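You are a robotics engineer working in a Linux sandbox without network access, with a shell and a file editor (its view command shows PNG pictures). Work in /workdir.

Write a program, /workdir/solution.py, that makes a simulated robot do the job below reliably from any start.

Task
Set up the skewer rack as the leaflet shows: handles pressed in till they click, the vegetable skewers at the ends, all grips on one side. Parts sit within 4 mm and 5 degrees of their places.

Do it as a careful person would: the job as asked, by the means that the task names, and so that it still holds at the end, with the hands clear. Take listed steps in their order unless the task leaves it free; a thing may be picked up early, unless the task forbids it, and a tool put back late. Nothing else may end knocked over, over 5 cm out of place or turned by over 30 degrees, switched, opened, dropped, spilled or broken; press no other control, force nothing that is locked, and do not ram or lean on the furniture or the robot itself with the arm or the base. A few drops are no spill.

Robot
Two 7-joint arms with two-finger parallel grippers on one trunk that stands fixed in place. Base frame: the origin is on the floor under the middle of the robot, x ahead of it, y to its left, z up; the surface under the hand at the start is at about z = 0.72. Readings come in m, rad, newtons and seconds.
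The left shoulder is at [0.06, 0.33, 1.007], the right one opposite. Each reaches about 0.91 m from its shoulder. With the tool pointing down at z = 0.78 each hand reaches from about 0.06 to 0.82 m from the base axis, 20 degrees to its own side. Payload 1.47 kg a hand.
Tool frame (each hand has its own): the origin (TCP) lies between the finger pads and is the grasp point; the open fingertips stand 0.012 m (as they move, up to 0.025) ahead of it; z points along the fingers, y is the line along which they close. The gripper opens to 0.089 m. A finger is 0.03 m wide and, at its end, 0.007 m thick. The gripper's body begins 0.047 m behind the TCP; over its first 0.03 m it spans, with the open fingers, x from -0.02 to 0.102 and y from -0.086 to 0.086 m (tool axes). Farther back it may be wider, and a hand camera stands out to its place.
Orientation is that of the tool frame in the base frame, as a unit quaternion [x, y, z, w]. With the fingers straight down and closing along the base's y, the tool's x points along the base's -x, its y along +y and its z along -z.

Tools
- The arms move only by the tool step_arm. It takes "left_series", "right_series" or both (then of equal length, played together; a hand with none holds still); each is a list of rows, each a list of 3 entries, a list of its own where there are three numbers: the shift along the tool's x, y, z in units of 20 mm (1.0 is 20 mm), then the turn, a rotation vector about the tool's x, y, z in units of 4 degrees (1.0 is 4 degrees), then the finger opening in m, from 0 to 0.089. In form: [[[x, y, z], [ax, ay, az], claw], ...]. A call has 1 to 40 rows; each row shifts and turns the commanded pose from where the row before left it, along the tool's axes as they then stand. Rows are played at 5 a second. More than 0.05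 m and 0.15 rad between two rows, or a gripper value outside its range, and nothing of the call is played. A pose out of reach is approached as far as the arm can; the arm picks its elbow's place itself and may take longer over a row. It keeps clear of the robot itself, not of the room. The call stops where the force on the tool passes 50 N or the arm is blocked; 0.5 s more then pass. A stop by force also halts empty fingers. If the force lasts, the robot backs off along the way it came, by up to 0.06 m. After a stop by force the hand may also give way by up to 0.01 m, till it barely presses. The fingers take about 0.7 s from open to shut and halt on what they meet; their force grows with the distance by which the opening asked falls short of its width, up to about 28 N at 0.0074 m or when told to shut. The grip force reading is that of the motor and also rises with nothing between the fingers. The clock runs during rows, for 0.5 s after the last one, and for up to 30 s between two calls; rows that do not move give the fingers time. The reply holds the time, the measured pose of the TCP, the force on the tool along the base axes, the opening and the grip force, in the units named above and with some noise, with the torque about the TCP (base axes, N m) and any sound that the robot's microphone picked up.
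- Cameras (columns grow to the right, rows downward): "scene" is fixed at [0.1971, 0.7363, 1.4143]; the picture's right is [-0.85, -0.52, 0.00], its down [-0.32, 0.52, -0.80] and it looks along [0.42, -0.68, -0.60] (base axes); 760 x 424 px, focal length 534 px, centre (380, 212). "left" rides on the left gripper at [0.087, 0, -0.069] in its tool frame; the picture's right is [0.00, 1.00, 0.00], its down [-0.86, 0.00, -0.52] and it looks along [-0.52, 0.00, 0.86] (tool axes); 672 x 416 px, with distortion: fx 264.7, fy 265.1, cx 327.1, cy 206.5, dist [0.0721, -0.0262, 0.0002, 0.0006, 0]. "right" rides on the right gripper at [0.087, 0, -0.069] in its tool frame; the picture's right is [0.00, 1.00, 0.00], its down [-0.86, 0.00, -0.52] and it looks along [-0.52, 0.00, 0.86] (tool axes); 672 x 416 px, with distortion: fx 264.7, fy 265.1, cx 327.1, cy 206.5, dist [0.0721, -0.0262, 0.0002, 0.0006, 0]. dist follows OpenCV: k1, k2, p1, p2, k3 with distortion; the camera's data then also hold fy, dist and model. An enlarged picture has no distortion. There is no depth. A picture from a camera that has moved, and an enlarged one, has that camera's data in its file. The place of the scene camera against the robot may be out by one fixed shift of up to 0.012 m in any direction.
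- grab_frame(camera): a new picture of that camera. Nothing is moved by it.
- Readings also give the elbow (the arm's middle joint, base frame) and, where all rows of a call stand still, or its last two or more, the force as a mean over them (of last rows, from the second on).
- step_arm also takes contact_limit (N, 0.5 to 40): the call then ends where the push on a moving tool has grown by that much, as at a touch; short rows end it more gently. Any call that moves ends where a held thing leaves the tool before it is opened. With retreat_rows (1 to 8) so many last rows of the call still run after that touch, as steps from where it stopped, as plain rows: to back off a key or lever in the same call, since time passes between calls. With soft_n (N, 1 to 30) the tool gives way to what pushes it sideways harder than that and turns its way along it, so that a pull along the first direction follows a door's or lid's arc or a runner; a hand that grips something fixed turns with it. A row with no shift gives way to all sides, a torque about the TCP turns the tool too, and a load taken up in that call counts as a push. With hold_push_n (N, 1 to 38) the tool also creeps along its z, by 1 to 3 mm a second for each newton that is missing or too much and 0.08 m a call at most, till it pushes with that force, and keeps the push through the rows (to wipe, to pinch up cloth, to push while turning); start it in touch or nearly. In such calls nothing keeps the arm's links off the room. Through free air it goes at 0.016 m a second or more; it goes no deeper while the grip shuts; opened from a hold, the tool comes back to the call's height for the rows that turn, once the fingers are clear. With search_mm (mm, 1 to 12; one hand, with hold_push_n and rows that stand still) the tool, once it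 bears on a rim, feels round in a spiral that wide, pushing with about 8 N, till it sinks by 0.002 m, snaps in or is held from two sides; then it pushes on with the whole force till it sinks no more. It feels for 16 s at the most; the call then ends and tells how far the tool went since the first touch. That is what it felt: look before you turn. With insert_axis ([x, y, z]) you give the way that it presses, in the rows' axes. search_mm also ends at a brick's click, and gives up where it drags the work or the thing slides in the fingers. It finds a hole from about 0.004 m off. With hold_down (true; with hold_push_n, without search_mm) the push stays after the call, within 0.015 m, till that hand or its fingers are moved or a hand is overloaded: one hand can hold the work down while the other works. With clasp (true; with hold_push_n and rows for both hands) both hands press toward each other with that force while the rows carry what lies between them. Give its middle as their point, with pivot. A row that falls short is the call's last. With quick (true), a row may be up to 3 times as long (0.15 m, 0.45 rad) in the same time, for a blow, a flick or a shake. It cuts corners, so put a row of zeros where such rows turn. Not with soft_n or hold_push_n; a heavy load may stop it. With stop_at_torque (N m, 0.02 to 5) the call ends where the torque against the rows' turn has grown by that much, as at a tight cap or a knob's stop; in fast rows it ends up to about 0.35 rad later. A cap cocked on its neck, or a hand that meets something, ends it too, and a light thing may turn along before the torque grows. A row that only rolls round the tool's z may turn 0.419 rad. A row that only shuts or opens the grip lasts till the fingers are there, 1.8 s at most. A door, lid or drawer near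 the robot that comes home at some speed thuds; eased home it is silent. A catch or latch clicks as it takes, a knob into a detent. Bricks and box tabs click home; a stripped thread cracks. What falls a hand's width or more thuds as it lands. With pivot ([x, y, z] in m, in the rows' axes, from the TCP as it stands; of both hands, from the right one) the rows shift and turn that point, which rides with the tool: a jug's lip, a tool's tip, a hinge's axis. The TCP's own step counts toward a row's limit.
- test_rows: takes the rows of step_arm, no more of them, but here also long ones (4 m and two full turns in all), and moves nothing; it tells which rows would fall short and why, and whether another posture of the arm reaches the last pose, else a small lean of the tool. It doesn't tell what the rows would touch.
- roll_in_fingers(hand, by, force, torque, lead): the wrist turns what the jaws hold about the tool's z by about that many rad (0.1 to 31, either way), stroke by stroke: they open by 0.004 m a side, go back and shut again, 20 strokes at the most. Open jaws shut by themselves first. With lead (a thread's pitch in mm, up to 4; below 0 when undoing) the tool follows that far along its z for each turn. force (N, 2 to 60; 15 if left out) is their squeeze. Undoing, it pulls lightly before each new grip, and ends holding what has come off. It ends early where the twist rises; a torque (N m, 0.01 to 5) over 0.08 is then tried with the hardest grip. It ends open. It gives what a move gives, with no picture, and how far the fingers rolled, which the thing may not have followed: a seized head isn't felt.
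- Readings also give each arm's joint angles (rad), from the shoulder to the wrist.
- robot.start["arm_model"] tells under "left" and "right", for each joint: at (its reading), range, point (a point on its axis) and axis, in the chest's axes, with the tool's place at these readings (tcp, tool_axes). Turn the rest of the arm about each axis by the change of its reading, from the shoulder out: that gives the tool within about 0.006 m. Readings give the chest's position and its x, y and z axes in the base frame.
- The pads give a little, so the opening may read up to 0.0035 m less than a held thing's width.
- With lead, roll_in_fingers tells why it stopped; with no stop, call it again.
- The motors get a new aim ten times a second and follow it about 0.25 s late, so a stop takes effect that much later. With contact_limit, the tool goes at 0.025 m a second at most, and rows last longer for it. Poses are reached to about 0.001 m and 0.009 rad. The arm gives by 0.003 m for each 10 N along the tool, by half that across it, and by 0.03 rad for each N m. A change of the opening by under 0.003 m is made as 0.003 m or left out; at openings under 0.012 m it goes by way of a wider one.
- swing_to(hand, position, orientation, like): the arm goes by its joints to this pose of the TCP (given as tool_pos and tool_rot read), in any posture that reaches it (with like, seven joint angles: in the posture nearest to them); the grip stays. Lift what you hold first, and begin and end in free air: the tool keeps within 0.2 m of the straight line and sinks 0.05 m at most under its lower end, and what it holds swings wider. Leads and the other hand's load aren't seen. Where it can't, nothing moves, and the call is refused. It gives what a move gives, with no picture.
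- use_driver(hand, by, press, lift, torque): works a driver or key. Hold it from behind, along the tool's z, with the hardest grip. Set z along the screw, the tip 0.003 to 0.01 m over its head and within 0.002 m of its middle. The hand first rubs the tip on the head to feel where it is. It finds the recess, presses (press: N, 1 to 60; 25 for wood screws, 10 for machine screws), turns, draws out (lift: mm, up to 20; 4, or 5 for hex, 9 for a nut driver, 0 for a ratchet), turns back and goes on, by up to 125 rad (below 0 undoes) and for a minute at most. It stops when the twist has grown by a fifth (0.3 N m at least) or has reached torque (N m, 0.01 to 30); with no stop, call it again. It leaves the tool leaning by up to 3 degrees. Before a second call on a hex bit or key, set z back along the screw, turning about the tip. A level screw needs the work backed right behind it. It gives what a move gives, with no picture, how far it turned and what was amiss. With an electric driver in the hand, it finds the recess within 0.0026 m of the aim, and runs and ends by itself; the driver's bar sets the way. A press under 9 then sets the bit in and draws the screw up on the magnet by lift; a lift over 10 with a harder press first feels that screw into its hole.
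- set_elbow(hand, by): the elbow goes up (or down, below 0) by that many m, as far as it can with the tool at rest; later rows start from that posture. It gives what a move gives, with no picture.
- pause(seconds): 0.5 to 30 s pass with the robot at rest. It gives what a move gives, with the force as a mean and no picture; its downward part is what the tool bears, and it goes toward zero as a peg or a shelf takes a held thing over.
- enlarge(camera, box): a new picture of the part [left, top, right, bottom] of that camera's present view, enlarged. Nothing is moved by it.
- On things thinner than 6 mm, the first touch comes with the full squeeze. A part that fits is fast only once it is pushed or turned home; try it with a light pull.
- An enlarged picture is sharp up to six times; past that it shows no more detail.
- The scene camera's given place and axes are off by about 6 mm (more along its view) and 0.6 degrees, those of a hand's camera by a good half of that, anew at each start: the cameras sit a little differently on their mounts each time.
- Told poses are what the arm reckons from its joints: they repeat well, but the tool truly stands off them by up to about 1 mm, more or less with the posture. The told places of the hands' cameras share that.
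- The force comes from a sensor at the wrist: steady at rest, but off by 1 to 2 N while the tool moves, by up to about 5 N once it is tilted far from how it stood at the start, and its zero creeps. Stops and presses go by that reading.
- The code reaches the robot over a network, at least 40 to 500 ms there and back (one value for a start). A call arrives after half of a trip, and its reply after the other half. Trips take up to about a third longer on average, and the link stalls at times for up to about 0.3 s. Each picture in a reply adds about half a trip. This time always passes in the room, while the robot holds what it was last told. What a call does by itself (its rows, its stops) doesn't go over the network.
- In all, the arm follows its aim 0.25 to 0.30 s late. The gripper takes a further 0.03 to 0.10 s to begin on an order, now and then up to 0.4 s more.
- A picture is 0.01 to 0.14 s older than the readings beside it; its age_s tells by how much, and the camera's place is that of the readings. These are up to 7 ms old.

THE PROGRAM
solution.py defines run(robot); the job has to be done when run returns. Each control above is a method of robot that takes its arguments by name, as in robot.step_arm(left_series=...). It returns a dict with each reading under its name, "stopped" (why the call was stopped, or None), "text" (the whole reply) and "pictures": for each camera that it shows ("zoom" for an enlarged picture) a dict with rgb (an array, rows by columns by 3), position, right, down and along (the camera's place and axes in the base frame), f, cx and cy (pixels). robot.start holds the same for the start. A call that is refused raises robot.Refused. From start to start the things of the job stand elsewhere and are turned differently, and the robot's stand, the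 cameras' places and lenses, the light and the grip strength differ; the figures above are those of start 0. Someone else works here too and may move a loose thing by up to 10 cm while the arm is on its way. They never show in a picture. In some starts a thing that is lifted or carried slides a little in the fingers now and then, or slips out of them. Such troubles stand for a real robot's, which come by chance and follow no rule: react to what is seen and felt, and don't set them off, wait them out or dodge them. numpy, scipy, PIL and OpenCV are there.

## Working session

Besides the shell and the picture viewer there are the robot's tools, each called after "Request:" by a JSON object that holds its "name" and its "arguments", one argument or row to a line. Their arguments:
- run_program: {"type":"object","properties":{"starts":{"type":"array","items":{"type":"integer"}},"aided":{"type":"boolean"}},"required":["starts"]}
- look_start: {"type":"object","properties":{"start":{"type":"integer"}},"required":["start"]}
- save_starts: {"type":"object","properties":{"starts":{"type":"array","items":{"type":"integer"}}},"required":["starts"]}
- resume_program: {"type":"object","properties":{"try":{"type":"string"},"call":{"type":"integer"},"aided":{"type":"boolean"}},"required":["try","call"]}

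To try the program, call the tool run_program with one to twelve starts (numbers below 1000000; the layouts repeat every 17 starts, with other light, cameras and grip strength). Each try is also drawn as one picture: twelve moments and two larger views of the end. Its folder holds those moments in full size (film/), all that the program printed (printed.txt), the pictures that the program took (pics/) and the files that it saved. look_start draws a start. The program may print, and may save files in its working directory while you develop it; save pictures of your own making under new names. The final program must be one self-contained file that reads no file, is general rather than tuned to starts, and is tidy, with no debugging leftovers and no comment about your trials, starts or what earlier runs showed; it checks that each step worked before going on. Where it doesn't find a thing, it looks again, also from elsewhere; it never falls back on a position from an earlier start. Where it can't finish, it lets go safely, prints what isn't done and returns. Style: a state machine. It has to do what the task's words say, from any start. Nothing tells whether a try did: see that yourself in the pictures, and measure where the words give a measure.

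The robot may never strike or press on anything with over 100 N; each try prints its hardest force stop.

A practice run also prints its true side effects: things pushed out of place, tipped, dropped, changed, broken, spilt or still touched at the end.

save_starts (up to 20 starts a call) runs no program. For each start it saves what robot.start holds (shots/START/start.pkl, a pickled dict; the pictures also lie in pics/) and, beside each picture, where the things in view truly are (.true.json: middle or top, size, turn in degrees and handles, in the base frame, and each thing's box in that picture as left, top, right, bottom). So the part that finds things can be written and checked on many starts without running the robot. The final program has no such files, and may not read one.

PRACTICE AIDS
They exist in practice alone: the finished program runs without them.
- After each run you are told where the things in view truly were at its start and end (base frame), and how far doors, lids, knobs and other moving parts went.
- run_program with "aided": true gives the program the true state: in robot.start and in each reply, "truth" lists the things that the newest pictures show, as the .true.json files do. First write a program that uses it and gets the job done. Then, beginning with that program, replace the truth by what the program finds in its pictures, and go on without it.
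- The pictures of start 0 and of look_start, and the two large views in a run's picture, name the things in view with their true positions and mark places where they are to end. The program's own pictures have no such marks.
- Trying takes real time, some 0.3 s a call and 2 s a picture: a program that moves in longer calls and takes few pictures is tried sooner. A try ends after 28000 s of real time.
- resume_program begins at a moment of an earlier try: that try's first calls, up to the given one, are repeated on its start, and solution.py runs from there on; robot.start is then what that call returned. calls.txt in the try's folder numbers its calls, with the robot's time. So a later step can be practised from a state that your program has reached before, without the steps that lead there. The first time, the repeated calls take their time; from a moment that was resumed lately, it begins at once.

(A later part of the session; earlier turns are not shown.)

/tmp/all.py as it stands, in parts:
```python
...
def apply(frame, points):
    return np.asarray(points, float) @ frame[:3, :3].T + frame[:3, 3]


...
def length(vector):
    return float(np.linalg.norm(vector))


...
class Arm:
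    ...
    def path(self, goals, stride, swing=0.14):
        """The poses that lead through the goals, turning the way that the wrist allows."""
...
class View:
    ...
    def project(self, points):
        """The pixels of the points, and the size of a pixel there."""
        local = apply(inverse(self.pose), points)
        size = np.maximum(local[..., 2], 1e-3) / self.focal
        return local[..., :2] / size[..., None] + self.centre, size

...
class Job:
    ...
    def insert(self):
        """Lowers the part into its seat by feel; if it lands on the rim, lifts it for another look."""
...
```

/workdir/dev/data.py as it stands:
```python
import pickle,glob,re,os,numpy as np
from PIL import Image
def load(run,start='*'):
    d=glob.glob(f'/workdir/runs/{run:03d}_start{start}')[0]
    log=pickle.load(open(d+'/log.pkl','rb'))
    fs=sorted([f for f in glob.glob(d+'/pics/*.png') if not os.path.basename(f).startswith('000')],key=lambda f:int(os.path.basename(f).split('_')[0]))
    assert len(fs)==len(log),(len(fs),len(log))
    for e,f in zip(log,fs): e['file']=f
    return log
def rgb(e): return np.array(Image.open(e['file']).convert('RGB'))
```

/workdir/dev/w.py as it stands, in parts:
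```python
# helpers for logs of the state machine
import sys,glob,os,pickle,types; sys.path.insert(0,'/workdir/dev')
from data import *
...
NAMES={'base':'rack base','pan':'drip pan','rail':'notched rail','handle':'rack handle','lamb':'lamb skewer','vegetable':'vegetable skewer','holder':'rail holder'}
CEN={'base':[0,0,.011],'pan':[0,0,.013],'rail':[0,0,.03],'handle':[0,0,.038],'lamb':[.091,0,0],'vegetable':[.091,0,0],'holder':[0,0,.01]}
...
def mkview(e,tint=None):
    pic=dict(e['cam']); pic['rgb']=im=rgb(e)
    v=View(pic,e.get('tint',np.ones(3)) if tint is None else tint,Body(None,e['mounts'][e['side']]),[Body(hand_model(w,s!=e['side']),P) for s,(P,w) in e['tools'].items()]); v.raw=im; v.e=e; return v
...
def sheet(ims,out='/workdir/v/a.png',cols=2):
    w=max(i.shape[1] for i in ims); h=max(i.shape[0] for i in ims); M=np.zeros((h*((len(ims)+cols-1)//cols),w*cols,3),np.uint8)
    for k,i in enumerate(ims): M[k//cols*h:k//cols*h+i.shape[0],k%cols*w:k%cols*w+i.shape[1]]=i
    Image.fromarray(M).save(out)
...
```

Request:
{"name": "run_program", "arguments": {
  "starts": [52,54,55,57,58,59,60,61],
  "aided": true
}}

```text
start 52: the program ran to its end; ended at 1127 s after 487 calls; force stops 0; side effects: none; picture: runs/026_start52/film.png
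truly, at the start (base frame, m): skewer rack base middle [0.502, -0.018, 0.731], turned -155.0 degrees; drip pan middle [0.856, 0.258, 0.733], turned 6.0 degrees; notched rail middle [0.499, 0.264, 0.756], turned -86.0 degrees; notched rail middle [0.554, 0.268, 0.756], turned -86.0 degrees; vegetable skewer middle [0.556, -0.285, 0.737], turned -81.0 degrees; lamb skewer middle [0.55, -0.244, 0.737], turned -83.0 degrees; lamb skewer middle [0.561, -0.326, 0.737], turned -82.0 degrees; lamb skewer middle [0.577, -0.447, 0.737], turned -83.0 degrees; lamb skewer middle [0.566, -0.367, 0.737], turned -81.0 degrees; vegetable skewer middle [0.572, -0.407, 0.737], turned -82.0 degrees; rack handle middle [0.437, 0.321, 0.765], turned 4.0 degrees; rack handle middle [0.445, 0.201, 0.765], turned 4.0 degrees; rail holder middle [0.497, 0.264, 0.73], turned -86.0 degrees; skewer platter middle [0.567, -0.346, 0.725], turned -82.0 degrees; press lid middle [0.55, 0.46, 0.737], turned -90.0 degrees
truly, at the end (base frame, m): skewer rack base middle [0.502, -0.018, 0.731], turned -155.0 degrees; drip pan middle [0.503, -0.016, 0.741], turned 25.0 degrees; notched rail middle [0.533, -0.082, 0.758], turned -155.0 degrees; notched rail middle [0.473, 0.047, 0.758], turned -155.0 degrees; vegetable skewer middle [0.585, 0.008, 0.778], turned 25.0 degrees; lamb skewer middle [0.555, -0.007, 0.779], turned -65.0 degrees; lamb skewer middle [0.524, -0.022, 0.778], turned 25.0 degrees; lamb skewer middle [0.463, -0.05, 0.778], turned 25.0 degrees; lamb skewer middle [0.494, -0.037, 0.778], turned 25.0 degrees; vegetable skewer middle [0.431, -0.064, 0.778], turned 25.0 degrees; rack handle middle [0.386, -0.071, 0.767], turned 24.0 degrees; rack handle middle [0.619, 0.036,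 0.767], turned 25.0 degrees; skewer platter middle [0.567, -0.346, 0.725], turned -82.0 degrees; rail holder middle [0.497, 0.264, 0.73], turned -86.0 degrees; press spindle middle [0.66, 0.47, 0.772], turned -90.0 degrees; press lid middle [0.55, 0.46, 0.737], turned -90.0 degrees

start 54: the program ran to its end; ended at 1737 s after 623 calls; force stops 0; side effects: sk skewer0 was dropped, not set down; sk skewer1 was dropped, not set down; sk skewer2 was dropped, not set down; picture: runs/026_start54/film.png
truly, at the start (base frame, m): skewer rack base middle [0.588, 0.036, 0.731], turned 157.0 degrees; drip pan middle [0.697, 0.304, 0.733], turned -92.0 degrees; notched rail middle [0.527, 0.315, 0.756], turned -101.0 degrees; notched rail middle [0.581, 0.304, 0.756], turned -101.0 degrees; vegetable skewer middle [0.685, -0.248, 0.737], turned -91.0 degrees; lamb skewer middle [0.686, -0.207, 0.737], turned -93.0 degrees; lamb skewer middle [0.683, -0.289, 0.737], turned -91.0 degrees; lamb skewer middle [0.679, -0.412, 0.737], turned -92.0 degrees; lamb skewer middle [0.682, -0.33, 0.737], turned -91.0 degrees; vegetable skewer middle [0.681, -0.371, 0.737], turned -92.0 degrees; rack handle middle [0.482, 0.385, 0.765], turned -11.0 degrees; rack handle middle [0.459, 0.267, 0.765], turned -11.0 degrees; skewer platter middle [0.686, -0.309, 0.725], turned -92.0 degrees; rail holder middle [0.525, 0.315, 0.73], turned -101.0 degrees
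truly, at the end (base frame, m): skewer rack base middle [0.588, 0.036, 0.731], turned 157.0 degrees; drip pan middle [0.589, 0.036, 0.741], turned 157.0 degrees; notched rail middle [0.617, 0.102, 0.758], turned 157.0 degrees; notched rail middle [0.561, -0.028, 0.758], turned 157.0 degrees; vegetable skewer middle [0.662, -0.009, 0.778], turned 157.0 degrees; lamb skewer middle [0.63, 0.006, 0.778], turned -23.0 degrees; lamb skewer middle [0.597, 0.018, 0.779], turned 154.0 degrees; lamb skewer middle [0.536, 0.044, 0.778], turned -23.0 degrees; lamb skewer middle [0.567, 0.031, 0.778], turned 157.0 degrees; vegetable skewer middle [0.504, 0.057, 0.778], turned -23.0 degrees; rack handle middle [0.471, 0.086, 0.767], turned -23.0 degrees; rack handle middle [0.706, -0.015, 0.767], turned -23.0 degrees; rail holder middle [0.524, 0.315, 0.73], turned -101.0 degrees; press lid middle [0.55, 0.51, 0.737], turned -90.0 degrees; skewer platter middle [0.686, -0.309, 0.725], turned -92.0 degrees; press spindle middle [0.66, 0.52, 0.772], turned -90.0 degrees

start 55: the program ran to its end; ended at 1490 s after 438 calls; force stops 0; side effects: none; picture: runs/026_start55/film.png
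truly, at the start (base frame, m): skewer rack base middle [0.521, 0.028, 0.731], turned -165.0 degrees; drip pan middle [0.772, 0.437, 0.733], turned 0.0 degrees; notched rail middle [0.489, 0.335, 0.756], turned -112.0 degrees; notched rail middle [0.54, 0.314, 0.756], turned -112.0 degrees; vegetable skewer middle [0.627, -0.193, 0.737], turned -87.0 degrees; lamb skewer middle [0.625, -0.152, 0.737], turned -89.0 degrees; lamb skewer middle [0.628, -0.234, 0.737], turned -87.0 degrees; lamb skewer middle [0.634, -0.357, 0.737], turned -88.0 degrees; lamb skewer middle [0.63, -0.275, 0.737], turned -87.0 degrees; vegetable skewer middle [0.632, -0.316, 0.737], turned -88.0 degrees; rack handle middle [0.458, 0.412, 0.765], turned -22.0 degrees; rack handle middle [0.413, 0.301, 0.765], turned -22.0 degrees; skewer platter middle [0.632, -0.254, 0.725], turned -88.0 degrees; rail holder middle [0.487, 0.335, 0.73], turned -112.0 degrees
truly, at the end (base frame, m): skewer rack base middle [0.521, 0.028, 0.731], turned -165.0 degrees; drip pan middle [0.522, 0.027, 0.741], turned 15.0 degrees; notched rail middle [0.503, 0.098, 0.758], turned -165.0 degrees; notched rail middle [0.539, -0.038, 0.758], turned -165.0 degrees; vegetable skewer middle [0.627, -0.196, 0.737], turned -84.0 degrees; lamb skewer middle [0.573, 0.032, 0.778], turned 16.0 degrees; lamb skewer middle [0.55, -0.096, 0.773], turned -161.0 degrees; lamb skewer middle [0.634, -0.357, 0.737], turned -88.0 degrees; lamb skewer middle [0.63, -0.275, 0.737], turned -87.0 degrees; vegetable skewer middle [0.632, -0.316, 0.737], turned -88.0 degrees; rack handle middle [0.398, -0.004, 0.767], turned -166.0 degrees; rack handle middle [0.645, 0.061, 0.767], turned 15.0 degrees; rail holder middle [0.487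, 0.336, 0.73], turned -113.0 degrees; skewer platter middle [0.632, -0.254, 0.725], turned -88.0 degrees; press lid middle [0.55, 0.56, 0.737], turned -90.0 degrees; spindle holder middle [0.66, 0.57, 0.738], turned -90.0 degrees

start 57: the program ran to its end; ended at 1177 s after 522 calls; force stops 0; side effects: sk skewer2 was dropped, not set down; sk skewer5 was dropped, not set down; sk skewer1 was dropped, not set down; picture: runs/026_start57/film.png
truly, at the start (base frame, m): skewer rack base middle [0.663, 0.044, 0.731], turned 162.0 degrees; drip pan middle [0.757, 0.35, 0.733], turned -119.0 degrees; notched rail middle [0.496, 0.32, 0.756], turned -54.0 degrees; notched rail middle [0.541, 0.352, 0.756], turned -54.0 degrees; vegetable skewer middle [0.66, -0.189, 0.737], turned -91.0 degrees; lamb skewer middle [0.662, -0.148, 0.737], turned -93.0 degrees; lamb skewer middle [0.658, -0.23, 0.737], turned -92.0 degrees; lamb skewer middle [0.653, -0.353, 0.737], turned -93.0 degrees; lamb skewer middle [0.657, -0.271, 0.737], turned -91.0 degrees; vegetable skewer middle [0.655, -0.312, 0.737], turned -92.0 degrees; rack handle middle [0.414, 0.335, 0.765], turned 36.0 degrees; rack handle middle [0.484, 0.238, 0.765], turned 36.0 degrees; rail holder middle [0.495, 0.319, 0.73], turned -54.0 degrees; skewer platter middle [0.661, -0.251, 0.725], turned -92.0 degrees
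truly, at the end (base frame, m): skewer rack base middle [0.629, 0.052, 0.731], turned 163.0 degrees; drip pan middle [0.63, 0.054, 0.741], turned 163.0 degrees; notched rail middle [0.608, -0.015, 0.758], turned -17.0 degrees; notched rail middle [0.65, 0.12, 0.758], turned -17.0 degrees; vegetable skewer middle [0.545, 0.065, 0.778], turned -17.0 degrees; lamb skewer middle [0.673, 0.023, 0.778], turned -18.0 degrees; lamb skewer middle [0.642, 0.034, 0.778], turned -17.0 degrees; lamb skewer middle [0.577, 0.055, 0.778], turned -17.0 degrees; lamb skewer middle [0.61, 0.044, 0.778], turned -17.0 degrees; vegetable skewer middle [0.708, 0.014, 0.78], turned 73.0 degrees; rack handle middle [0.506, 0.09, 0.767], turned -17.0 degrees; rack handle middle [0.751, 0.014, 0.767], turned -17.0 degrees; rail holder middle [0.493, 0.319, 0.73], turned -55.0 degrees; skewer platter middle [0.659, -0.248, 0.725], turned -93.0 degrees

start 58: the program ran to its end; ended at 1404 s after 396 calls; force stops 0; side effects: none; picture: runs/026_start58/film.png
truly, at the start (base frame, m): skewer rack base middle [0.601, 0.059, 0.731], turned 174.0 degrees; drip pan middle [0.844, 0.36, 0.733], turned -161.0 degrees; notched rail middle [0.626, 0.306, 0.756], turned -80.0 degrees; notched rail middle [0.68, 0.316, 0.756], turned -80.0 degrees; vegetable skewer middle [0.7, -0.162, 0.737], turned -81.0 degrees; lamb skewer middle [0.693, -0.121, 0.737], turned -83.0 degrees; lamb skewer middle [0.705, -0.203, 0.737], turned -81.0 degrees; lamb skewer middle [0.723, -0.324, 0.737], turned -82.0 degrees; lamb skewer middle [0.711, -0.243, 0.737], turned -81.0 degrees; vegetable skewer middle [0.717, -0.284, 0.737], turned -82.0 degrees; rack handle middle [0.559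, 0.356, 0.765], turned 10.0 degrees; rack handle middle [0.579, 0.238, 0.765], turned 10.0 degrees; skewer platter middle [0.711, -0.223, 0.725], turned -82.0 degrees; rail holder middle [0.624, 0.306, 0.73], turned -80.0 degrees
truly, at the end (base frame, m): skewer rack base middle [0.601, 0.059, 0.731], turned 174.0 degrees; drip pan middle [0.601, 0.057, 0.741], turned 173.0 degrees; notched rail middle [0.594, -0.013, 0.758], turned 174.0 degrees; notched rail middle [0.608, 0.13, 0.758], turned 174.0 degrees; vegetable skewer middle [0.7, -0.162, 0.737], turned -81.0 degrees; lamb skewer middle [0.727, -0.003, 0.757], turned -117.0 degrees; lamb skewer middle [0.705, -0.203, 0.737], turned -81.0 degrees; lamb skewer middle [0.723, -0.324, 0.737], turned -82.0 degrees; lamb skewer middle [0.711, -0.243, 0.737], turned -81.0 degrees; vegetable skewer middle [0.717, -0.284, 0.737], turned -82.0 degrees; rack handle middle [0.474, 0.073, 0.767], turned -6.0 degrees; rack handle middle [0.728, 0.046, 0.767], turned -6.0 degrees; rail holder middle [0.624, 0.306, 0.73], turned -80.0 degrees; press lid middle [0.65, 0.51, 0.737], turned -90.0 degrees; skewer platter middle [0.711, -0.223, 0.725], turned -82.0 degrees; press spindle middle [0.76, 0.52, 0.772], turned -90.0 degrees

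start 59: the program ran to its end; ended at 1126 s after 495 calls; force stops 0; side effects: none; picture: runs/026_start59/film.png
truly, at the start (base frame, m): skewer rack base middle [0.585, 0.06, 0.731], turned 27.0 degrees; drip pan middle [0.715, 0.331, 0.733], turned -83.0 degrees; notched rail middle [0.536, 0.356, 0.756], turned -77.0 degrees; notched rail middle [0.59, 0.369, 0.756], turned -77.0 degrees; vegetable skewer middle [0.633, -0.169, 0.737], turned -92.0 degrees; lamb skewer middle [0.635, -0.128, 0.737], turned -94.0 degrees; lamb skewer middle [0.631, -0.21, 0.737], turned -93.0 degrees; lamb skewer middle [0.624, -0.333, 0.737], turned -94.0 degrees; lamb skewer middle [0.628, -0.251, 0.737], turned -92.0 degrees; vegetable skewer middle [0.626, -0.292, 0.737], turned -93.0 degrees; rack handle middle [0.466, 0.402, 0.765], turned 13.0 degrees; rack handle middle [0.493, 0.285, 0.765], turned 13.0 degrees; rail holder middle [0.534, 0.356, 0.73], turned -77.0 degrees; skewer platter middle [0.632, -0.23, 0.725], turned -93.0 degrees
truly, at the end (base frame, m): skewer rack base middle [0.585, 0.06, 0.731], turned 27.0 degrees; drip pan middle [0.583, 0.061, 0.741], turned -152.0 degrees; notched rail middle [0.617, -0.001, 0.758], turned -153.0 degrees; notched rail middle [0.551, 0.123, 0.758], turned -153.0 degrees; vegetable skewer middle [0.633, -0.169, 0.737], turned -92.0 degrees; lamb skewer middle [0.63, 0.085, 0.78], turned -155.0 degrees; lamb skewer middle [0.63, -0.044, 0.772], turned -15.0 degrees; lamb skewer middle [0.624, -0.333, 0.737], turned -94.0 degrees; lamb skewer middle [0.628, -0.251, 0.737], turned -92.0 degrees; vegetable skewer middle [0.626, -0.292, 0.737], turned -93.0 degrees; rack handle middle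 [0.471, 0.001, 0.767], turned 27.0 degrees; rack handle middle [0.698, 0.119, 0.767], turned 27.0 degrees; rail holder middle [0.533, 0.356, 0.73], turned -77.0 degrees; skewer platter middle [0.632, -0.23, 0.725], turned -93.0 degrees; press spindle middle [0.66, 0.57, 0.772], turned -90.0 degrees; spindle holder middle [0.66, 0.57, 0.738], turned -90.0 degrees

start 60: the program ran to its end; ended at 1363 s after 578 calls; force stops 0; side effects: none; picture: runs/026_start60/film.png
truly, at the start (base frame, m): skewer rack base middle [0.67, -0.017, 0.731], turned 91.0 degrees; drip pan middle [0.874, 0.315, 0.733], turned -154.0 degrees; notched rail middle [0.549, 0.282, 0.756], turned -69.0 degrees; notched rail middle [0.6, 0.302, 0.756], turned -69.0 degrees; vegetable skewer middle [0.703, -0.309, 0.737], turned -90.0 degrees; lamb skewer middle [0.704, -0.267, 0.737], turned -92.0 degrees; lamb skewer middle [0.702, -0.349, 0.737], turned -91.0 degrees; lamb skewer middle [0.699, -0.472, 0.737], turned -92.0 degrees; lamb skewer middle [0.701, -0.391, 0.737], turned -90.0 degrees; vegetable skewer middle [0.7, -0.431, 0.737], turned -91.0 degrees; rack handle middle [0.473, 0.316, 0.765], turned 21.0 degrees; rack handle middle [0.517, 0.205, 0.765], turned 21.0 degrees; skewer platter middle [0.705, -0.37, 0.725], turned -91.0 degrees; rail holder middle [0.547, 0.281, 0.73], turned -69.0 degrees
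truly, at the end (base frame, m): skewer rack base middle [0.634, -0.005, 0.731], turned 91.0 degrees; drip pan middle [0.636, -0.005, 0.741], turned 91.0 degrees; notched rail middle [0.706, -0.004, 0.758], turned -89.0 degrees; notched rail middle [0.564, -0.007, 0.758], turned -89.0 degrees; vegetable skewer middle [0.619, 0.079, 0.779], turned -95.0 degrees; lamb skewer middle [0.621, 0.045, 0.778], turned -89.0 degrees; lamb skewer middle [0.625, -0.056, 0.778], turned -89.0 degrees; lamb skewer middle [0.622, 0.012, 0.778], turned -89.0 degrees; lamb skewer middle [0.623, -0.022, 0.778], turned -89.0 degrees; vegetable skewer middle [0.623, -0.09, 0.778], turned -88.0 degrees; rack handle middle [0.632, 0.123, 0.767], turned 91.0 degrees; rack handle middle [0.637, -0.133, 0.767], turned 91.0 degrees; rail holder middle [0.547, 0.281, 0.73], turned -68.0 degrees; press spindle middle [0.71, 0.47, 0.772], turned -90.0 degrees; skewer platter middle [0.705, -0.37, 0.725], turned -91.0 degrees; spindle holder middle [0.71, 0.47, 0.738], turned -90.0 degrees

start 61: the program ran to its end; ended at 1070 s after 472 calls; force stops 0; side effects: none; picture: runs/026_start61/film.png
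truly, at the start (base frame, m): skewer rack base middle [0.524, 0.035, 0.731], turned 0.0 degrees; drip pan middle [0.801, 0.237, 0.733], turned -92.0 degrees; notched rail middle [0.595, 0.273, 0.756], turned -84.0 degrees; notched rail middle [0.65, 0.278, 0.756], turned -84.0 degrees; vegetable skewer middle [0.627, -0.172, 0.737], turned -91.0 degrees; lamb skewer middle [0.628, -0.13, 0.737], turned -93.0 degrees; lamb skewer middle [0.625, -0.213, 0.737], turned -91.0 degrees; lamb skewer middle [0.621, -0.335, 0.737], turned -92.0 degrees; lamb skewer middle [0.624, -0.254, 0.737], turned -91.0 degrees; vegetable skewer middle [0.623, -0.294, 0.737], turned -92.0 degrees; rack handle middle [0.531, 0.327, 0.765], turned 6.0 degrees; rack handle middle [0.543, 0.208, 0.765], turned 6.0 degrees; rail holder middle [0.593, 0.273, 0.73], turned -84.0 degrees; skewer platter middle [0.628, -0.233, 0.725], turned -92.0 degrees
truly, at the end (base frame, m): skewer rack base middle [0.524, 0.035, 0.731], turned 0.0 degrees; drip pan middle [0.524, 0.037, 0.741], turned 180.0 degrees; notched rail middle [0.523, -0.035, 0.758], turned 180.0 degrees; notched rail middle [0.524, 0.106, 0.758], turned 180.0 degrees; vegetable skewer middle [0.609, 0.022, 0.778], turned 0.0 degrees; lamb skewer middle [0.574, 0.023, 0.778], turned 0.0 degrees; lamb skewer middle [0.54, 0.022, 0.778], turned 0.0 degrees; lamb skewer middle [0.472, 0.022, 0.778], turned 0.0 degrees; lamb skewer middle [0.506, 0.022, 0.778], turned 0.0 degrees; vegetable skewer middle [0.438, 0.022, 0.778], turned 0.0 degrees; rack handle middle [0.396, 0.036, 0.767], turned 0.0 degrees; rack handle middle [0.652, 0.035, 0.767], turned 0.0 degrees; rail holder middle [0.592, 0.273, 0.73], turned -84.0 degrees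; skewer platter middle [0.628, -0.233, 0.725], turned -92.0 degrees; press spindle middle [0.71, 0.52, 0.772], turned -90.0 degrees
```

```bash
cd /workdir; cat > dev/story.sh <<'E'
#!/bin/sh
# story.sh RUN START N
awk '/INJECTED|DROP/{f=1} f' /workdir/runs/$1_start$2/out.txt | grep -v "track base\|search base\|surveyed\|^survey t\|^recover t\|track holder\|sits .* True\|  grasp t\|  insert t\|track lamb.*err\|track vege.*err\|hold pitch\|^approach t\|width 0.01[01]" | sed 's/| base err.*//; s/ cpu.*//; s/\], \[(.*//' | cut -c1-150 | head -${3:-40}
E
chmod +x dev/story.sh; for s in 52 54 57; do echo == $s; dev/story.sh 026 $s 100 | grep -v "measure\|height"; done
```

```text
== 52
carry: INJECTED u 0.46
    DROP lamb from [0.461, -0.254, 0.737] tool [0.523, -0.178, 0.925] [([0.545, -0.123, 0.732], -142.0, 90), ([0.561, -0.326, 0.737], -82.0, 0), ([0.5
seek t=381 call 213 lamb
    #69 likeliest 0.68 err [ 0.1 -0.7  0. ] yaw -89.4 tilt 0.3/90
    #72 likeliest 0.68 err [ 0.4 -0.7  0.3] yaw -89.5 tilt 0.3/90
  reach t=445 call 225 
     right relay False hold [ 2.  -2.6 18.3] [ 0.   0.1 -1. ] tilt 8
      heard thud t 540.1
carry: INJECTED u 0.28
    DROP lamb from [0.472, -0.338, 0.737] tool [0.483, -0.315, 0.926] [([0.555, -0.007, 0.779], 17.0, 90), ([0.555, -0.325, 0.737], -82.0, 0), ([0.577
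seek t=576 call 278 lamb
    #91 likeliest 0.67 err [ 1.1 -0.8  1.1] yaw 0.5 tilt 0.8/0
    #94 likeliest 0.67 err [ 1.  -0.7  1.1] yaw 0.5 tilt 0.7/0
  reach t=639 call 290 
     right relay False hold [ 2.   1.2 17.2] [ 0.  -0.1 -1. ] tilt 4
    #111 search lamb [0.59, 0.58, 0.69, 0.34] ['err [ 1.  -0.9  0.1] yaw -1.1 tilt 0.2/0']
    #119 search vegetable [0.77, 0.75, 0.51, 0.5, 0.77] ['err [ 0.2 -1.  -0.4] yaw -0.9 tilt 0.2/0', 'err [ 0.2 -0.9 -0.3] yaw -1.1 tilt 0.2/0']
carry: INJECTED u 0.13
    DROP vegetable from [0.467, -0.298, 0.737] tool [0.468, -0.297, 0.909] [([0.552, -0.287, 0.737], -83.0, 0), ([0.572, -0.407, 0.737], -82.0, 0)]
seek t=878 call 402 vegetable
    #129 likeliest 0.69 err [-0.1 -0.1  0.3] yaw 0.3 tilt 0.4/0
    #132 likeliest 0.68 err [-0.2 -0.1  0.2] yaw 0.4 tilt 1.1/0
  reach t=942 call 414 
     right relay False hold [ 2.  -2.6 18.3] [ 0.   0.1 -1. ] tilt 9
finish t=1104 call 479 
The skewer rack is set up.
JUDGE BAD p2.2 r1.0 r1.2 h1.0 h1.1 l2.2/90/90 l1.4 l-1.8 l2.3 v2.3 v2.2
cpu 366
== 54
carry: INJECTED u 0.50
    DROP lamb from [0.595, -0.203, 0.737] tool [0.596, -0.143, 0.926] [([0.67, -0.117, 0.732], -14.0, 90), ([0.683, -0.289, 0.737], -91.0, 0), ([0.679
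seek t=396 call 221 lamb
    #66 likeliest 0.71 err [-1.5  0.2  0.7] yaw -51.9 tilt 0.6/90
    #69 likeliest 0.70 err [-1.4  0.2  0.4] yaw -51.9 tilt 0.7/90
  reach t=459 call 233 
     right relay False hold [ 3.2  0.  17. ] [-0.1 -0.  -1. ] tilt 3
grasp: the fingers met something above the lamb skewer
seek t=530 call 250 lamb
    #76 likeliest 0.70 err [-1.3  0.1  0.9] yaw -52.0 tilt 0.5/90
    #79 likeliest 0.70 err [-1.6  0.3  0.2] yaw -51.9 tilt 0.4/90
  reach t=592 call 262 
     right relay False hold [-0.5  0.  17.9] [ 0.1 -0.  -1. ] tilt 8
grasp: the fingers met something above the lamb skewer
seek t=664 call 279 lamb
    #86 likeliest 0.70 err [-1.6  0.5  0.9] yaw -51.9 tilt 8.9/90
    #89 likeliest 0.70 err [-1.4  0.3 -0.1] yaw -51.9 tilt 0.5/90
  reach t=727 call 291 
     right relay False hold [ 2.  -4.1 19.3] [ 0.   0.2 -1. ] tilt 12
grasp: the fingers met something above the lamb skewer
seek t=798 call 308 lamb
    #96 likeliest 0.72 err [-1.3  0.2  0.8] yaw -52.0 tilt 0.6/90
    #99 likeliest 0.71 err [-1.6  0.4  0.3] yaw -51.9 tilt 0.5/90
  reach t=860 call 320 
     right relay False hold [ 2.   4.1 19.3] [ 0.  -0.2 -1. ] tilt 12
      heard thud t 951.6
carry: INJECTED u 0.47
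    DROP lamb from [0.592, -0.288, 0.737] tool [0.582, -0.205, 0.926] [([0.63, 0.004, 0.778], -23.0, 0), ([0.664, -0.151, 0.731], 64.0, 90), ([0.679, 
seek t=982 call 369 lamb
    #116 likeliest 0.68 err [-1.2 -0.3  1.7] yaw 22.9 tilt 9.0/90
    #119 likeliest 0.68 err [-1.2 -0.2  1. ] yaw 23.0 tilt 8.8/90
  reach t=1045 call 381 
     right relay False hold [ 2.   1.2 17.2] [ 0.  -0.1 -1. ] tilt 5
grasp: the fingers met something above the lamb skewer
    DROP lamb from [0.591, -0.331, 0.737] tool [0.534, -0.056, 0.938] [([0.631, 0.005, 0.779], -23.0, 27), ([0.597, 0.018, 0.779], 153.0, 90), ([0.679
seek t=1222 call 448 lamb
    #142 likeliest 0.60 err [-0.5 -1.  -0.8] yaw -1.1 tilt 3.5/135
    #145 likeliest 0.62 err [-0.6 -0.8  0.4] yaw -1.3 tilt 30.4/135
  reach t=1290 call 462 
     right relay False hold [ 3.2  0.  17. ] [-0.1 -0.  -1. ] tilt 30
    #153 search lamb [0.52, 0.5, 0.27, 0.64] ['err [-2.  -2.5 -0.5] yaw -1.7 tilt 0.3/0']
    #161 search vegetable [0.71, 0.68, 0.46, 0.35, 0.45] ['err [-2.8 -1.7 -0.2] yaw 0.1 tilt 0.0/0', 'err [-2.8 -2.8 -0.5] yaw 0.1 tilt 0.1/0']
carry: INJECTED u 0.37
    DROP vegetable from [0.599, -0.314, 0.737] tool [0.605, -0.275, 0.926] [([0.688, -0.304, 0.736], 68.0, 90), ([0.681, -0.371, 0.737], -92.0, 0)]
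seek t=1477 call 542 vegetable
    #171 likeliest 0.67 err [-1.9 -1.   0.3] yaw 45.8 tilt 0.4/90
    #174 likeliest 0.65 err [-1.7 -0.8 -0. ] yaw 45.9 tilt 0.3/90
  reach t=1543 call 554 
     right relay False hold [ 2.   5.8 20.1] [ 0.  -0.3 -1. ] tilt 16
finish t=1712 call 614 
The skewer rack is set up.
JUDGE BAD p1.0 r1.6/0/4 r1.2/0/3 h0.6 h0.9 l2.6 l2.0/-3/90 l0.7/0/180 l0.3 v1.7/0/179 v-0.7
cpu 745
== 57
carry: INJECTED u 0.21
    DROP lamb from [0.572, -0.142, 0.737] tool [0.574, -0.143, 0.926] [([0.656, -0.147, 0.737], -98.0, 0), ([0.658, -0.23, 0.737], -92.0, 0), ([0.653,
seek t=407 call 234 lamb
    #71 likeliest 0.68 err [1.1 1.  0.7] yaw -0.1 tilt 9.0/0
    #74 likeliest 0.68 err [1.  0.9 0.7] yaw -0.1 tilt 9.0/0
  reach t=470 call 246 
     right relay False hold [ 2.  0. 16.] [ 0. -0. -1.] tilt 9
carry: INJECTED u 0.30
    DROP lamb from [0.569, -0.227, 0.737] tool [0.578, -0.202, 0.925] [([0.674, 0.024, 0.778], -17.0, 0), ([0.648, -0.255, 0.737], -161.0, 90), ([0.65
seek t=597 call 298 lamb
    #91 likeliest 0.63 err [ 0.8 -0.1  0.3] yaw 69.3 tilt 9.0/90
    #94 likeliest 0.63 err [ 1.  -0.1  0.2] yaw 69.4 tilt 0.4/90
  reach t=661 call 310 
     right relay False hold [ 2.   5.8 20.1] [ 0.  -0.3 -1. ] tilt 16
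    #109 search lamb [0.61, 0.55, 0.72, 0.46] ['err [ 0.8 -0.7 -0.1] yaw -0.1 tilt 0.0/0']
    #117 search vegetable [0.77, 0.73, 0.44, 0.42, 0.37] ['err [ 1.4 -0.7 -0.2] yaw -0.0 tilt 0.0/0', 'err [ 1.1 -1.6 -0.3] yaw -0.7 tilt 0.1/0']
grasp: the fingers missed the vegetable skewer
carry: INJECTED u 0.64
    DROP vegetable from [0.565, -0.311, 0.737] tool [0.652, -0.134, 0.925] [([0.679, -0.257, 0.737], -88.0, 0), ([0.677, -0.093, 0.734], 16.0, 90)]
seek t=933 call 439 vegetable
    #134 likeliest 0.69 err [ 0.9 -0.7  0.4] yaw 90.0 tilt 1.3/90
    #137 likeliest 0.68 err [ 1.1 -0.7  0.4] yaw -89.9 tilt 1.5/90
  reach t=998 call 451 
     right relay False hold [ 2.  -1.2 17.2] [ 0.   0.1 -1. ] tilt 4
    #145 search vegetable [0.7, 0.44, 0.27, 0.24] ['err [ 1.4 -0.4 -0.3] yaw -0.7 tilt 0.1/0']
finish t=1153 call 513 
The skewer rack is set up.
JUDGE BAD p2.2 r0.8 r0.3 h0.3 h0.9 l-1.1 l0.8 l1.3 l0.9 v2.8/-90/90 v1.2
cpu 383
```

```bash
cd /workdir; for s in 55 58 59; do echo == $s; dev/story.sh 026 $s 200 | grep -v "measure\|height\|^seek t\|  reach t" | awk '!/likeliest/ || n++%2' | head -19; done; for s in 60 61; do echo == $s; dev/story.sh 026 $s 200 | grep -v "measure\|height\|^seek t\|  reach t\|search" | awk '!/likeliest/ || n++%2' | head -24; done
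```

```text
== 55
carry: INJECTED u 0.77
    DROP lamb from [0.533, -0.154, 0.737] tool [0.595, -0.056, 0.924] [([0.582, 0.023, 0.782], 8.0, 4), ([0.628, -0.234, 0.737], -87.0, 0), ([0.634, -
    #69 likeliest 0.65 err [-0.4  0.1  0.9] yaw -0.6 tilt 4.6/4
     right relay False hold [ 2.  -2.6 18.3] [ 0.   0.1 -1. ] tilt 10
      heard thud t 551.1
carry: INJECTED u 0.62
    DROP lamb from [0.536, -0.238, 0.737] tool [0.556, -0.113, 0.927] [([0.573, 0.032, 0.778], 16.0, 0), ([0.55, -0.096, 0.773], -161.0, 125), ([0.634
    sits lamb False [0.66] [ 3.4 -2.   0.6 -0.8 -0.1  1. ] err [1.1 0.5 0.8] yaw -0.5 tilt 0.9/0
survey: the lamb skewer is not in its seat
    #93 likeliest 0.63 err [0.2 1.1 1.1] yaw -26.1 tilt 42.3/125
reach: no arm can take the lamb skewer to its seat
    #103 likeliest 0.64 err [0.5 1.3 1.3] yaw -25.9 tilt 42.3/125
reach: no arm can take the lamb skewer to its seat
    #113 likeliest 0.63 err [0.5 1.6 1.1] yaw -25.9 tilt 42.4/125
reach: no arm can take the lamb skewer to its seat
    #123 likeliest 0.64 err [0.6 1.5 1.1] yaw -25.9 tilt 42.4/125
reach: no arm can take the lamb skewer to its seat
    #133 likeliest 0.64 err [0.3 1.5 1.1] yaw -25.9 tilt 42.4/125
reach: no arm can take the lamb skewer to its seat
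== 58
carry: INJECTED u 0.70
    DROP lamb from [0.604, -0.133, 0.737] tool [0.635, -0.061, 0.925] [([0.727, -0.003, 0.757], -117.0, 162), ([0.705, -0.203, 0.737], -81.0, 0), ([0.
    #69 likeliest 0.63 err [-1.3 -1.1 -0.1] yaw -1.5 tilt 18.8/162
reach: no arm can take the lamb skewer to its seat
    #79 likeliest 0.66 err [-1.  -1.   0.2] yaw -1.4 tilt 17.0/162
reach: no arm can take the lamb skewer to its seat
    #89 likeliest 0.66 err [-1.  -1.  -0.1] yaw -1.5 tilt 17.0/162
reach: no arm can take the lamb skewer to its seat
    #99 likeliest 0.65 err [-0.8 -1.1 -0.1] yaw -1.5 tilt 17.0/162
reach: no arm can take the lamb skewer to its seat
    #109 likeliest 0.65 err [-1.1 -1.  -0.2] yaw -1.5 tilt 17.0/162
reach: no arm can take the lamb skewer to its seat
    #119 likeliest 0.66 err [-1.  -1.1  0. ] yaw -1.5 tilt 17.1/162
reach: no arm can take the lamb skewer to its seat
    #129 likeliest 0.65 err [-0.9 -0.9 -0. ] yaw -1.5 tilt 17.0/162
reach: no arm can take the lamb skewer to its seat
    #139 likeliest 0.65 err [-0.7 -0.9  0.2] yaw -1.5 tilt 17.1/162
reach: no arm can take the lamb skewer to its seat
give_up t=1352 call 387 
== 59
carry: INJECTED u 0.70
    DROP lamb from [0.545, -0.12, 0.737] tool [0.656, -0.025, 0.928] [([0.628, 0.062, 0.775], 162.0, 162), ([0.631, -0.21, 0.737], -93.0, 0), ([0.624,
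    #69 likeliest 0.67 err [-0.8 -0.4  0.3] yaw -3.0 tilt 23.3/162
     right relay False hold [ 3.5 -4.3 20.3] [-0.1  0.2 -1. ] tilt 18
carry: INJECTED u 0.65
    DROP lamb from [0.54, -0.205, 0.737] tool [0.622, -0.067, 0.926] [([0.635, 0.075, 0.78], 34.0, 90), ([0.635, -0.042, 0.771], 1.0, 57), ([0.624, -0
    sits lamb False [0.54] [ 3.4 -4.6  1.6  4.5 -0.2  1.9] err [ 0.2 -1.1  0.1] yaw -4.8 tilt 4.5/90
survey: the lamb skewer is not in its seat
    #93 likeliest 0.61 err [-0.1 -0.9  1.6] yaw -27.0 tilt 42.6/57
     left relay False hold [ 3.5 -4.3 20.3] [-0.1  0.2 -1. ] tilt 31
align: the lamb skewer does not come to rest over its seat
align: the lamb skewer does not come to rest over its seat
align: the lamb skewer does not show in the fingers
align: the lamb skewer does not show in the fingers
align: the lamb skewer does not show in the fingers
align: the lamb skewer does not show in the fingers
align: the lamb skewer does not show in the fingers
give_up t=1088 call 480 
finish t=1108 call 486 
== 60
    DROP rail from [0.601, 0.301, 0.726] tool [0.6, 0.301, 0.813] [([0.705, -0.004, 0.758], -89.0, 0), ([0.601, 0.302, 0.756], -69.0, 3)]
     left relay False hold [-0. -0. 56.] [ 0.  0. -1.] tilt 2
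     width 0.0029
     width 0.0151
  press t=316 call 184 
     width 0.0156
  press t=380 call 224 
carry: INJECTED u 0.44
    DROP lamb from [0.613, -0.265, 0.737] tool [0.582, -0.142, 0.924] [([0.671, -0.21, 0.732], -96.0, 90), ([0.702, -0.349, 0.737], -91.0, 0), ([0.699
    #88 likeliest 0.70 err [-0.6 -1.  -0. ] yaw 1.0 tilt 0.4/90
     right relay False hold [ 2.  0. 16.] [ 0. -0. -1.] tilt 0
carry: INJECTED u 0.42
    DROP lamb from [0.61, -0.35, 0.737] tool [0.612, -0.35, 0.904] [([0.621, 0.046, 0.779], 15.0, 90), ([0.686, -0.351, 0.737], -89.0, 0), ([0.699, -0
    #108 likeliest 0.63 err [-1.2 -0.9  0.6] yaw -0.0 tilt 0.7/0
     right relay False hold [ 2.  0. 16.] [ 0. -0. -1.] tilt 1
    DROP lamb from [0.61, -0.391, 0.737] tool [0.612, -0.391, 0.882] [([0.621, 0.046, 0.779], 10.0, 90), ([0.686, -0.351, 0.737], -89.0, 0), ([0.622, 
    #130 likeliest 0.65 err [-1.8 -1.2 -0.2] yaw 0.5 tilt 0.8/0
     right relay False hold [ 2.  0. 16.] [ 0. -0. -1.] tilt 1
carry: INJECTED u 0.80
    DROP vegetable from [0.611, -0.309, 0.737] tool [0.527, 0.075, 0.927] [([0.614, 0.081, 0.779], -179.0, 90), ([0.7, -0.431, 0.737], -91.0, 0)]
    #159 likeliest 0.59 err [-0.4 -1.3  2.1] yaw -89.8 tilt 9.0/90
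     right relay False hold [ 2.  0. 16.] [ 0. -0. -1.] tilt 9
finish t=1341 call 570 
The skewer rack is set up.
== 61
carry: INJECTED u 0.34
    DROP lamb from [0.536, -0.126, 0.737] tool [0.547, -0.114, 0.925] [([0.624, -0.122, 0.737], -91.0, 0), ([0.625, -0.212, 0.737], -91.0, 0), ([0.621
    #69 likeliest 0.67 err [-1.3  1.2 -0.7] yaw 0.1 tilt 0.1/0
     right relay False hold [ 0.7  1.3 18.2] [ 0.1 -0.1 -1. ] tilt 6
carry: INJECTED u 0.15
    DROP lamb from [0.533, -0.21, 0.737] tool [0.535, -0.211, 0.908] [([0.574, 0.023, 0.778], 0.0, 0), ([0.621, -0.211, 0.737], -94.0, 0), ([0.621, -0
    #89 likeliest 0.64 err [-1.1  0.8 -0.6] yaw -0.1 tilt 0.1/0
     right relay False hold [ 2.   1.2 17.2] [ 0.  -0.1 -1. ] tilt 4
      heard thud t 790.6
carry: INJECTED u 0.49
    DROP vegetable from [0.534, -0.169, 0.737] tool [0.569, -0.123, 0.926] [([0.627, -0.085, 0.739], -52.0, 9), ([0.623, -0.294, 0.737], -92.0, 0)]
    #124 likeliest 0.67 err [0.  0.7 0.1] yaw -0.8 tilt 10.7/9
     right relay False hold [ 3.3 -1.3 18.2] [-0.1  0.1 -1. ] tilt 11
finish t=1045 call 463 
The skewer rack is set up.
JUDGE ok p2.0 r1.5 r0.1 h0.1 h1.1 l1.8 l1.1 l1.1 l1.1 v0.4 v1.2
cpu 366
```

```bash
cd /workdir; cat > /tmp/t.py <<'E'
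import sys; sys.path.insert(0,'/workdir/dev')
from w import *
ims=[]
for s,i in ((52,72),(52,94),(54,174),(57,74),(57,94),(57,137),(60,88),(61,89)):
    L=load(26,s); i=[j for j in range(i-1,i+6) if 'found' in L[j] and j>=i][0]; P=L[i]['found']; k=L[i]['kind']
    t=min((t for e in L[i-2:i+1] for t in e['truth'] if NAMES[k] in t['name']),key=lambda t:length(apply(P,CEN[k])-t['centre']))
    v=mkview(L[i-1]); row=[]
    for x0,x1 in ((0.012,0.062),(0.155,0.205)):
        g=np.array([[(x,y,0) for x in np.linspace(x0,x1,300)] for y in np.linspace(-0.012,0.012,144)])
        row.append(cv2.remap(v.raw,v.project(apply(P,g))[0].astype(np.float32),None,cv2.INTER_CUBIC))
    im=np.hstack(row).copy(); cv2.putText(im,'%d tilt %d'%(s,t['tilt']),(5,18),0,0.6,(0,255,0),2); ims.append(im)
sheet(ims,cols=2)
E
python /tmp/t.py
```

```text
(no output)
```

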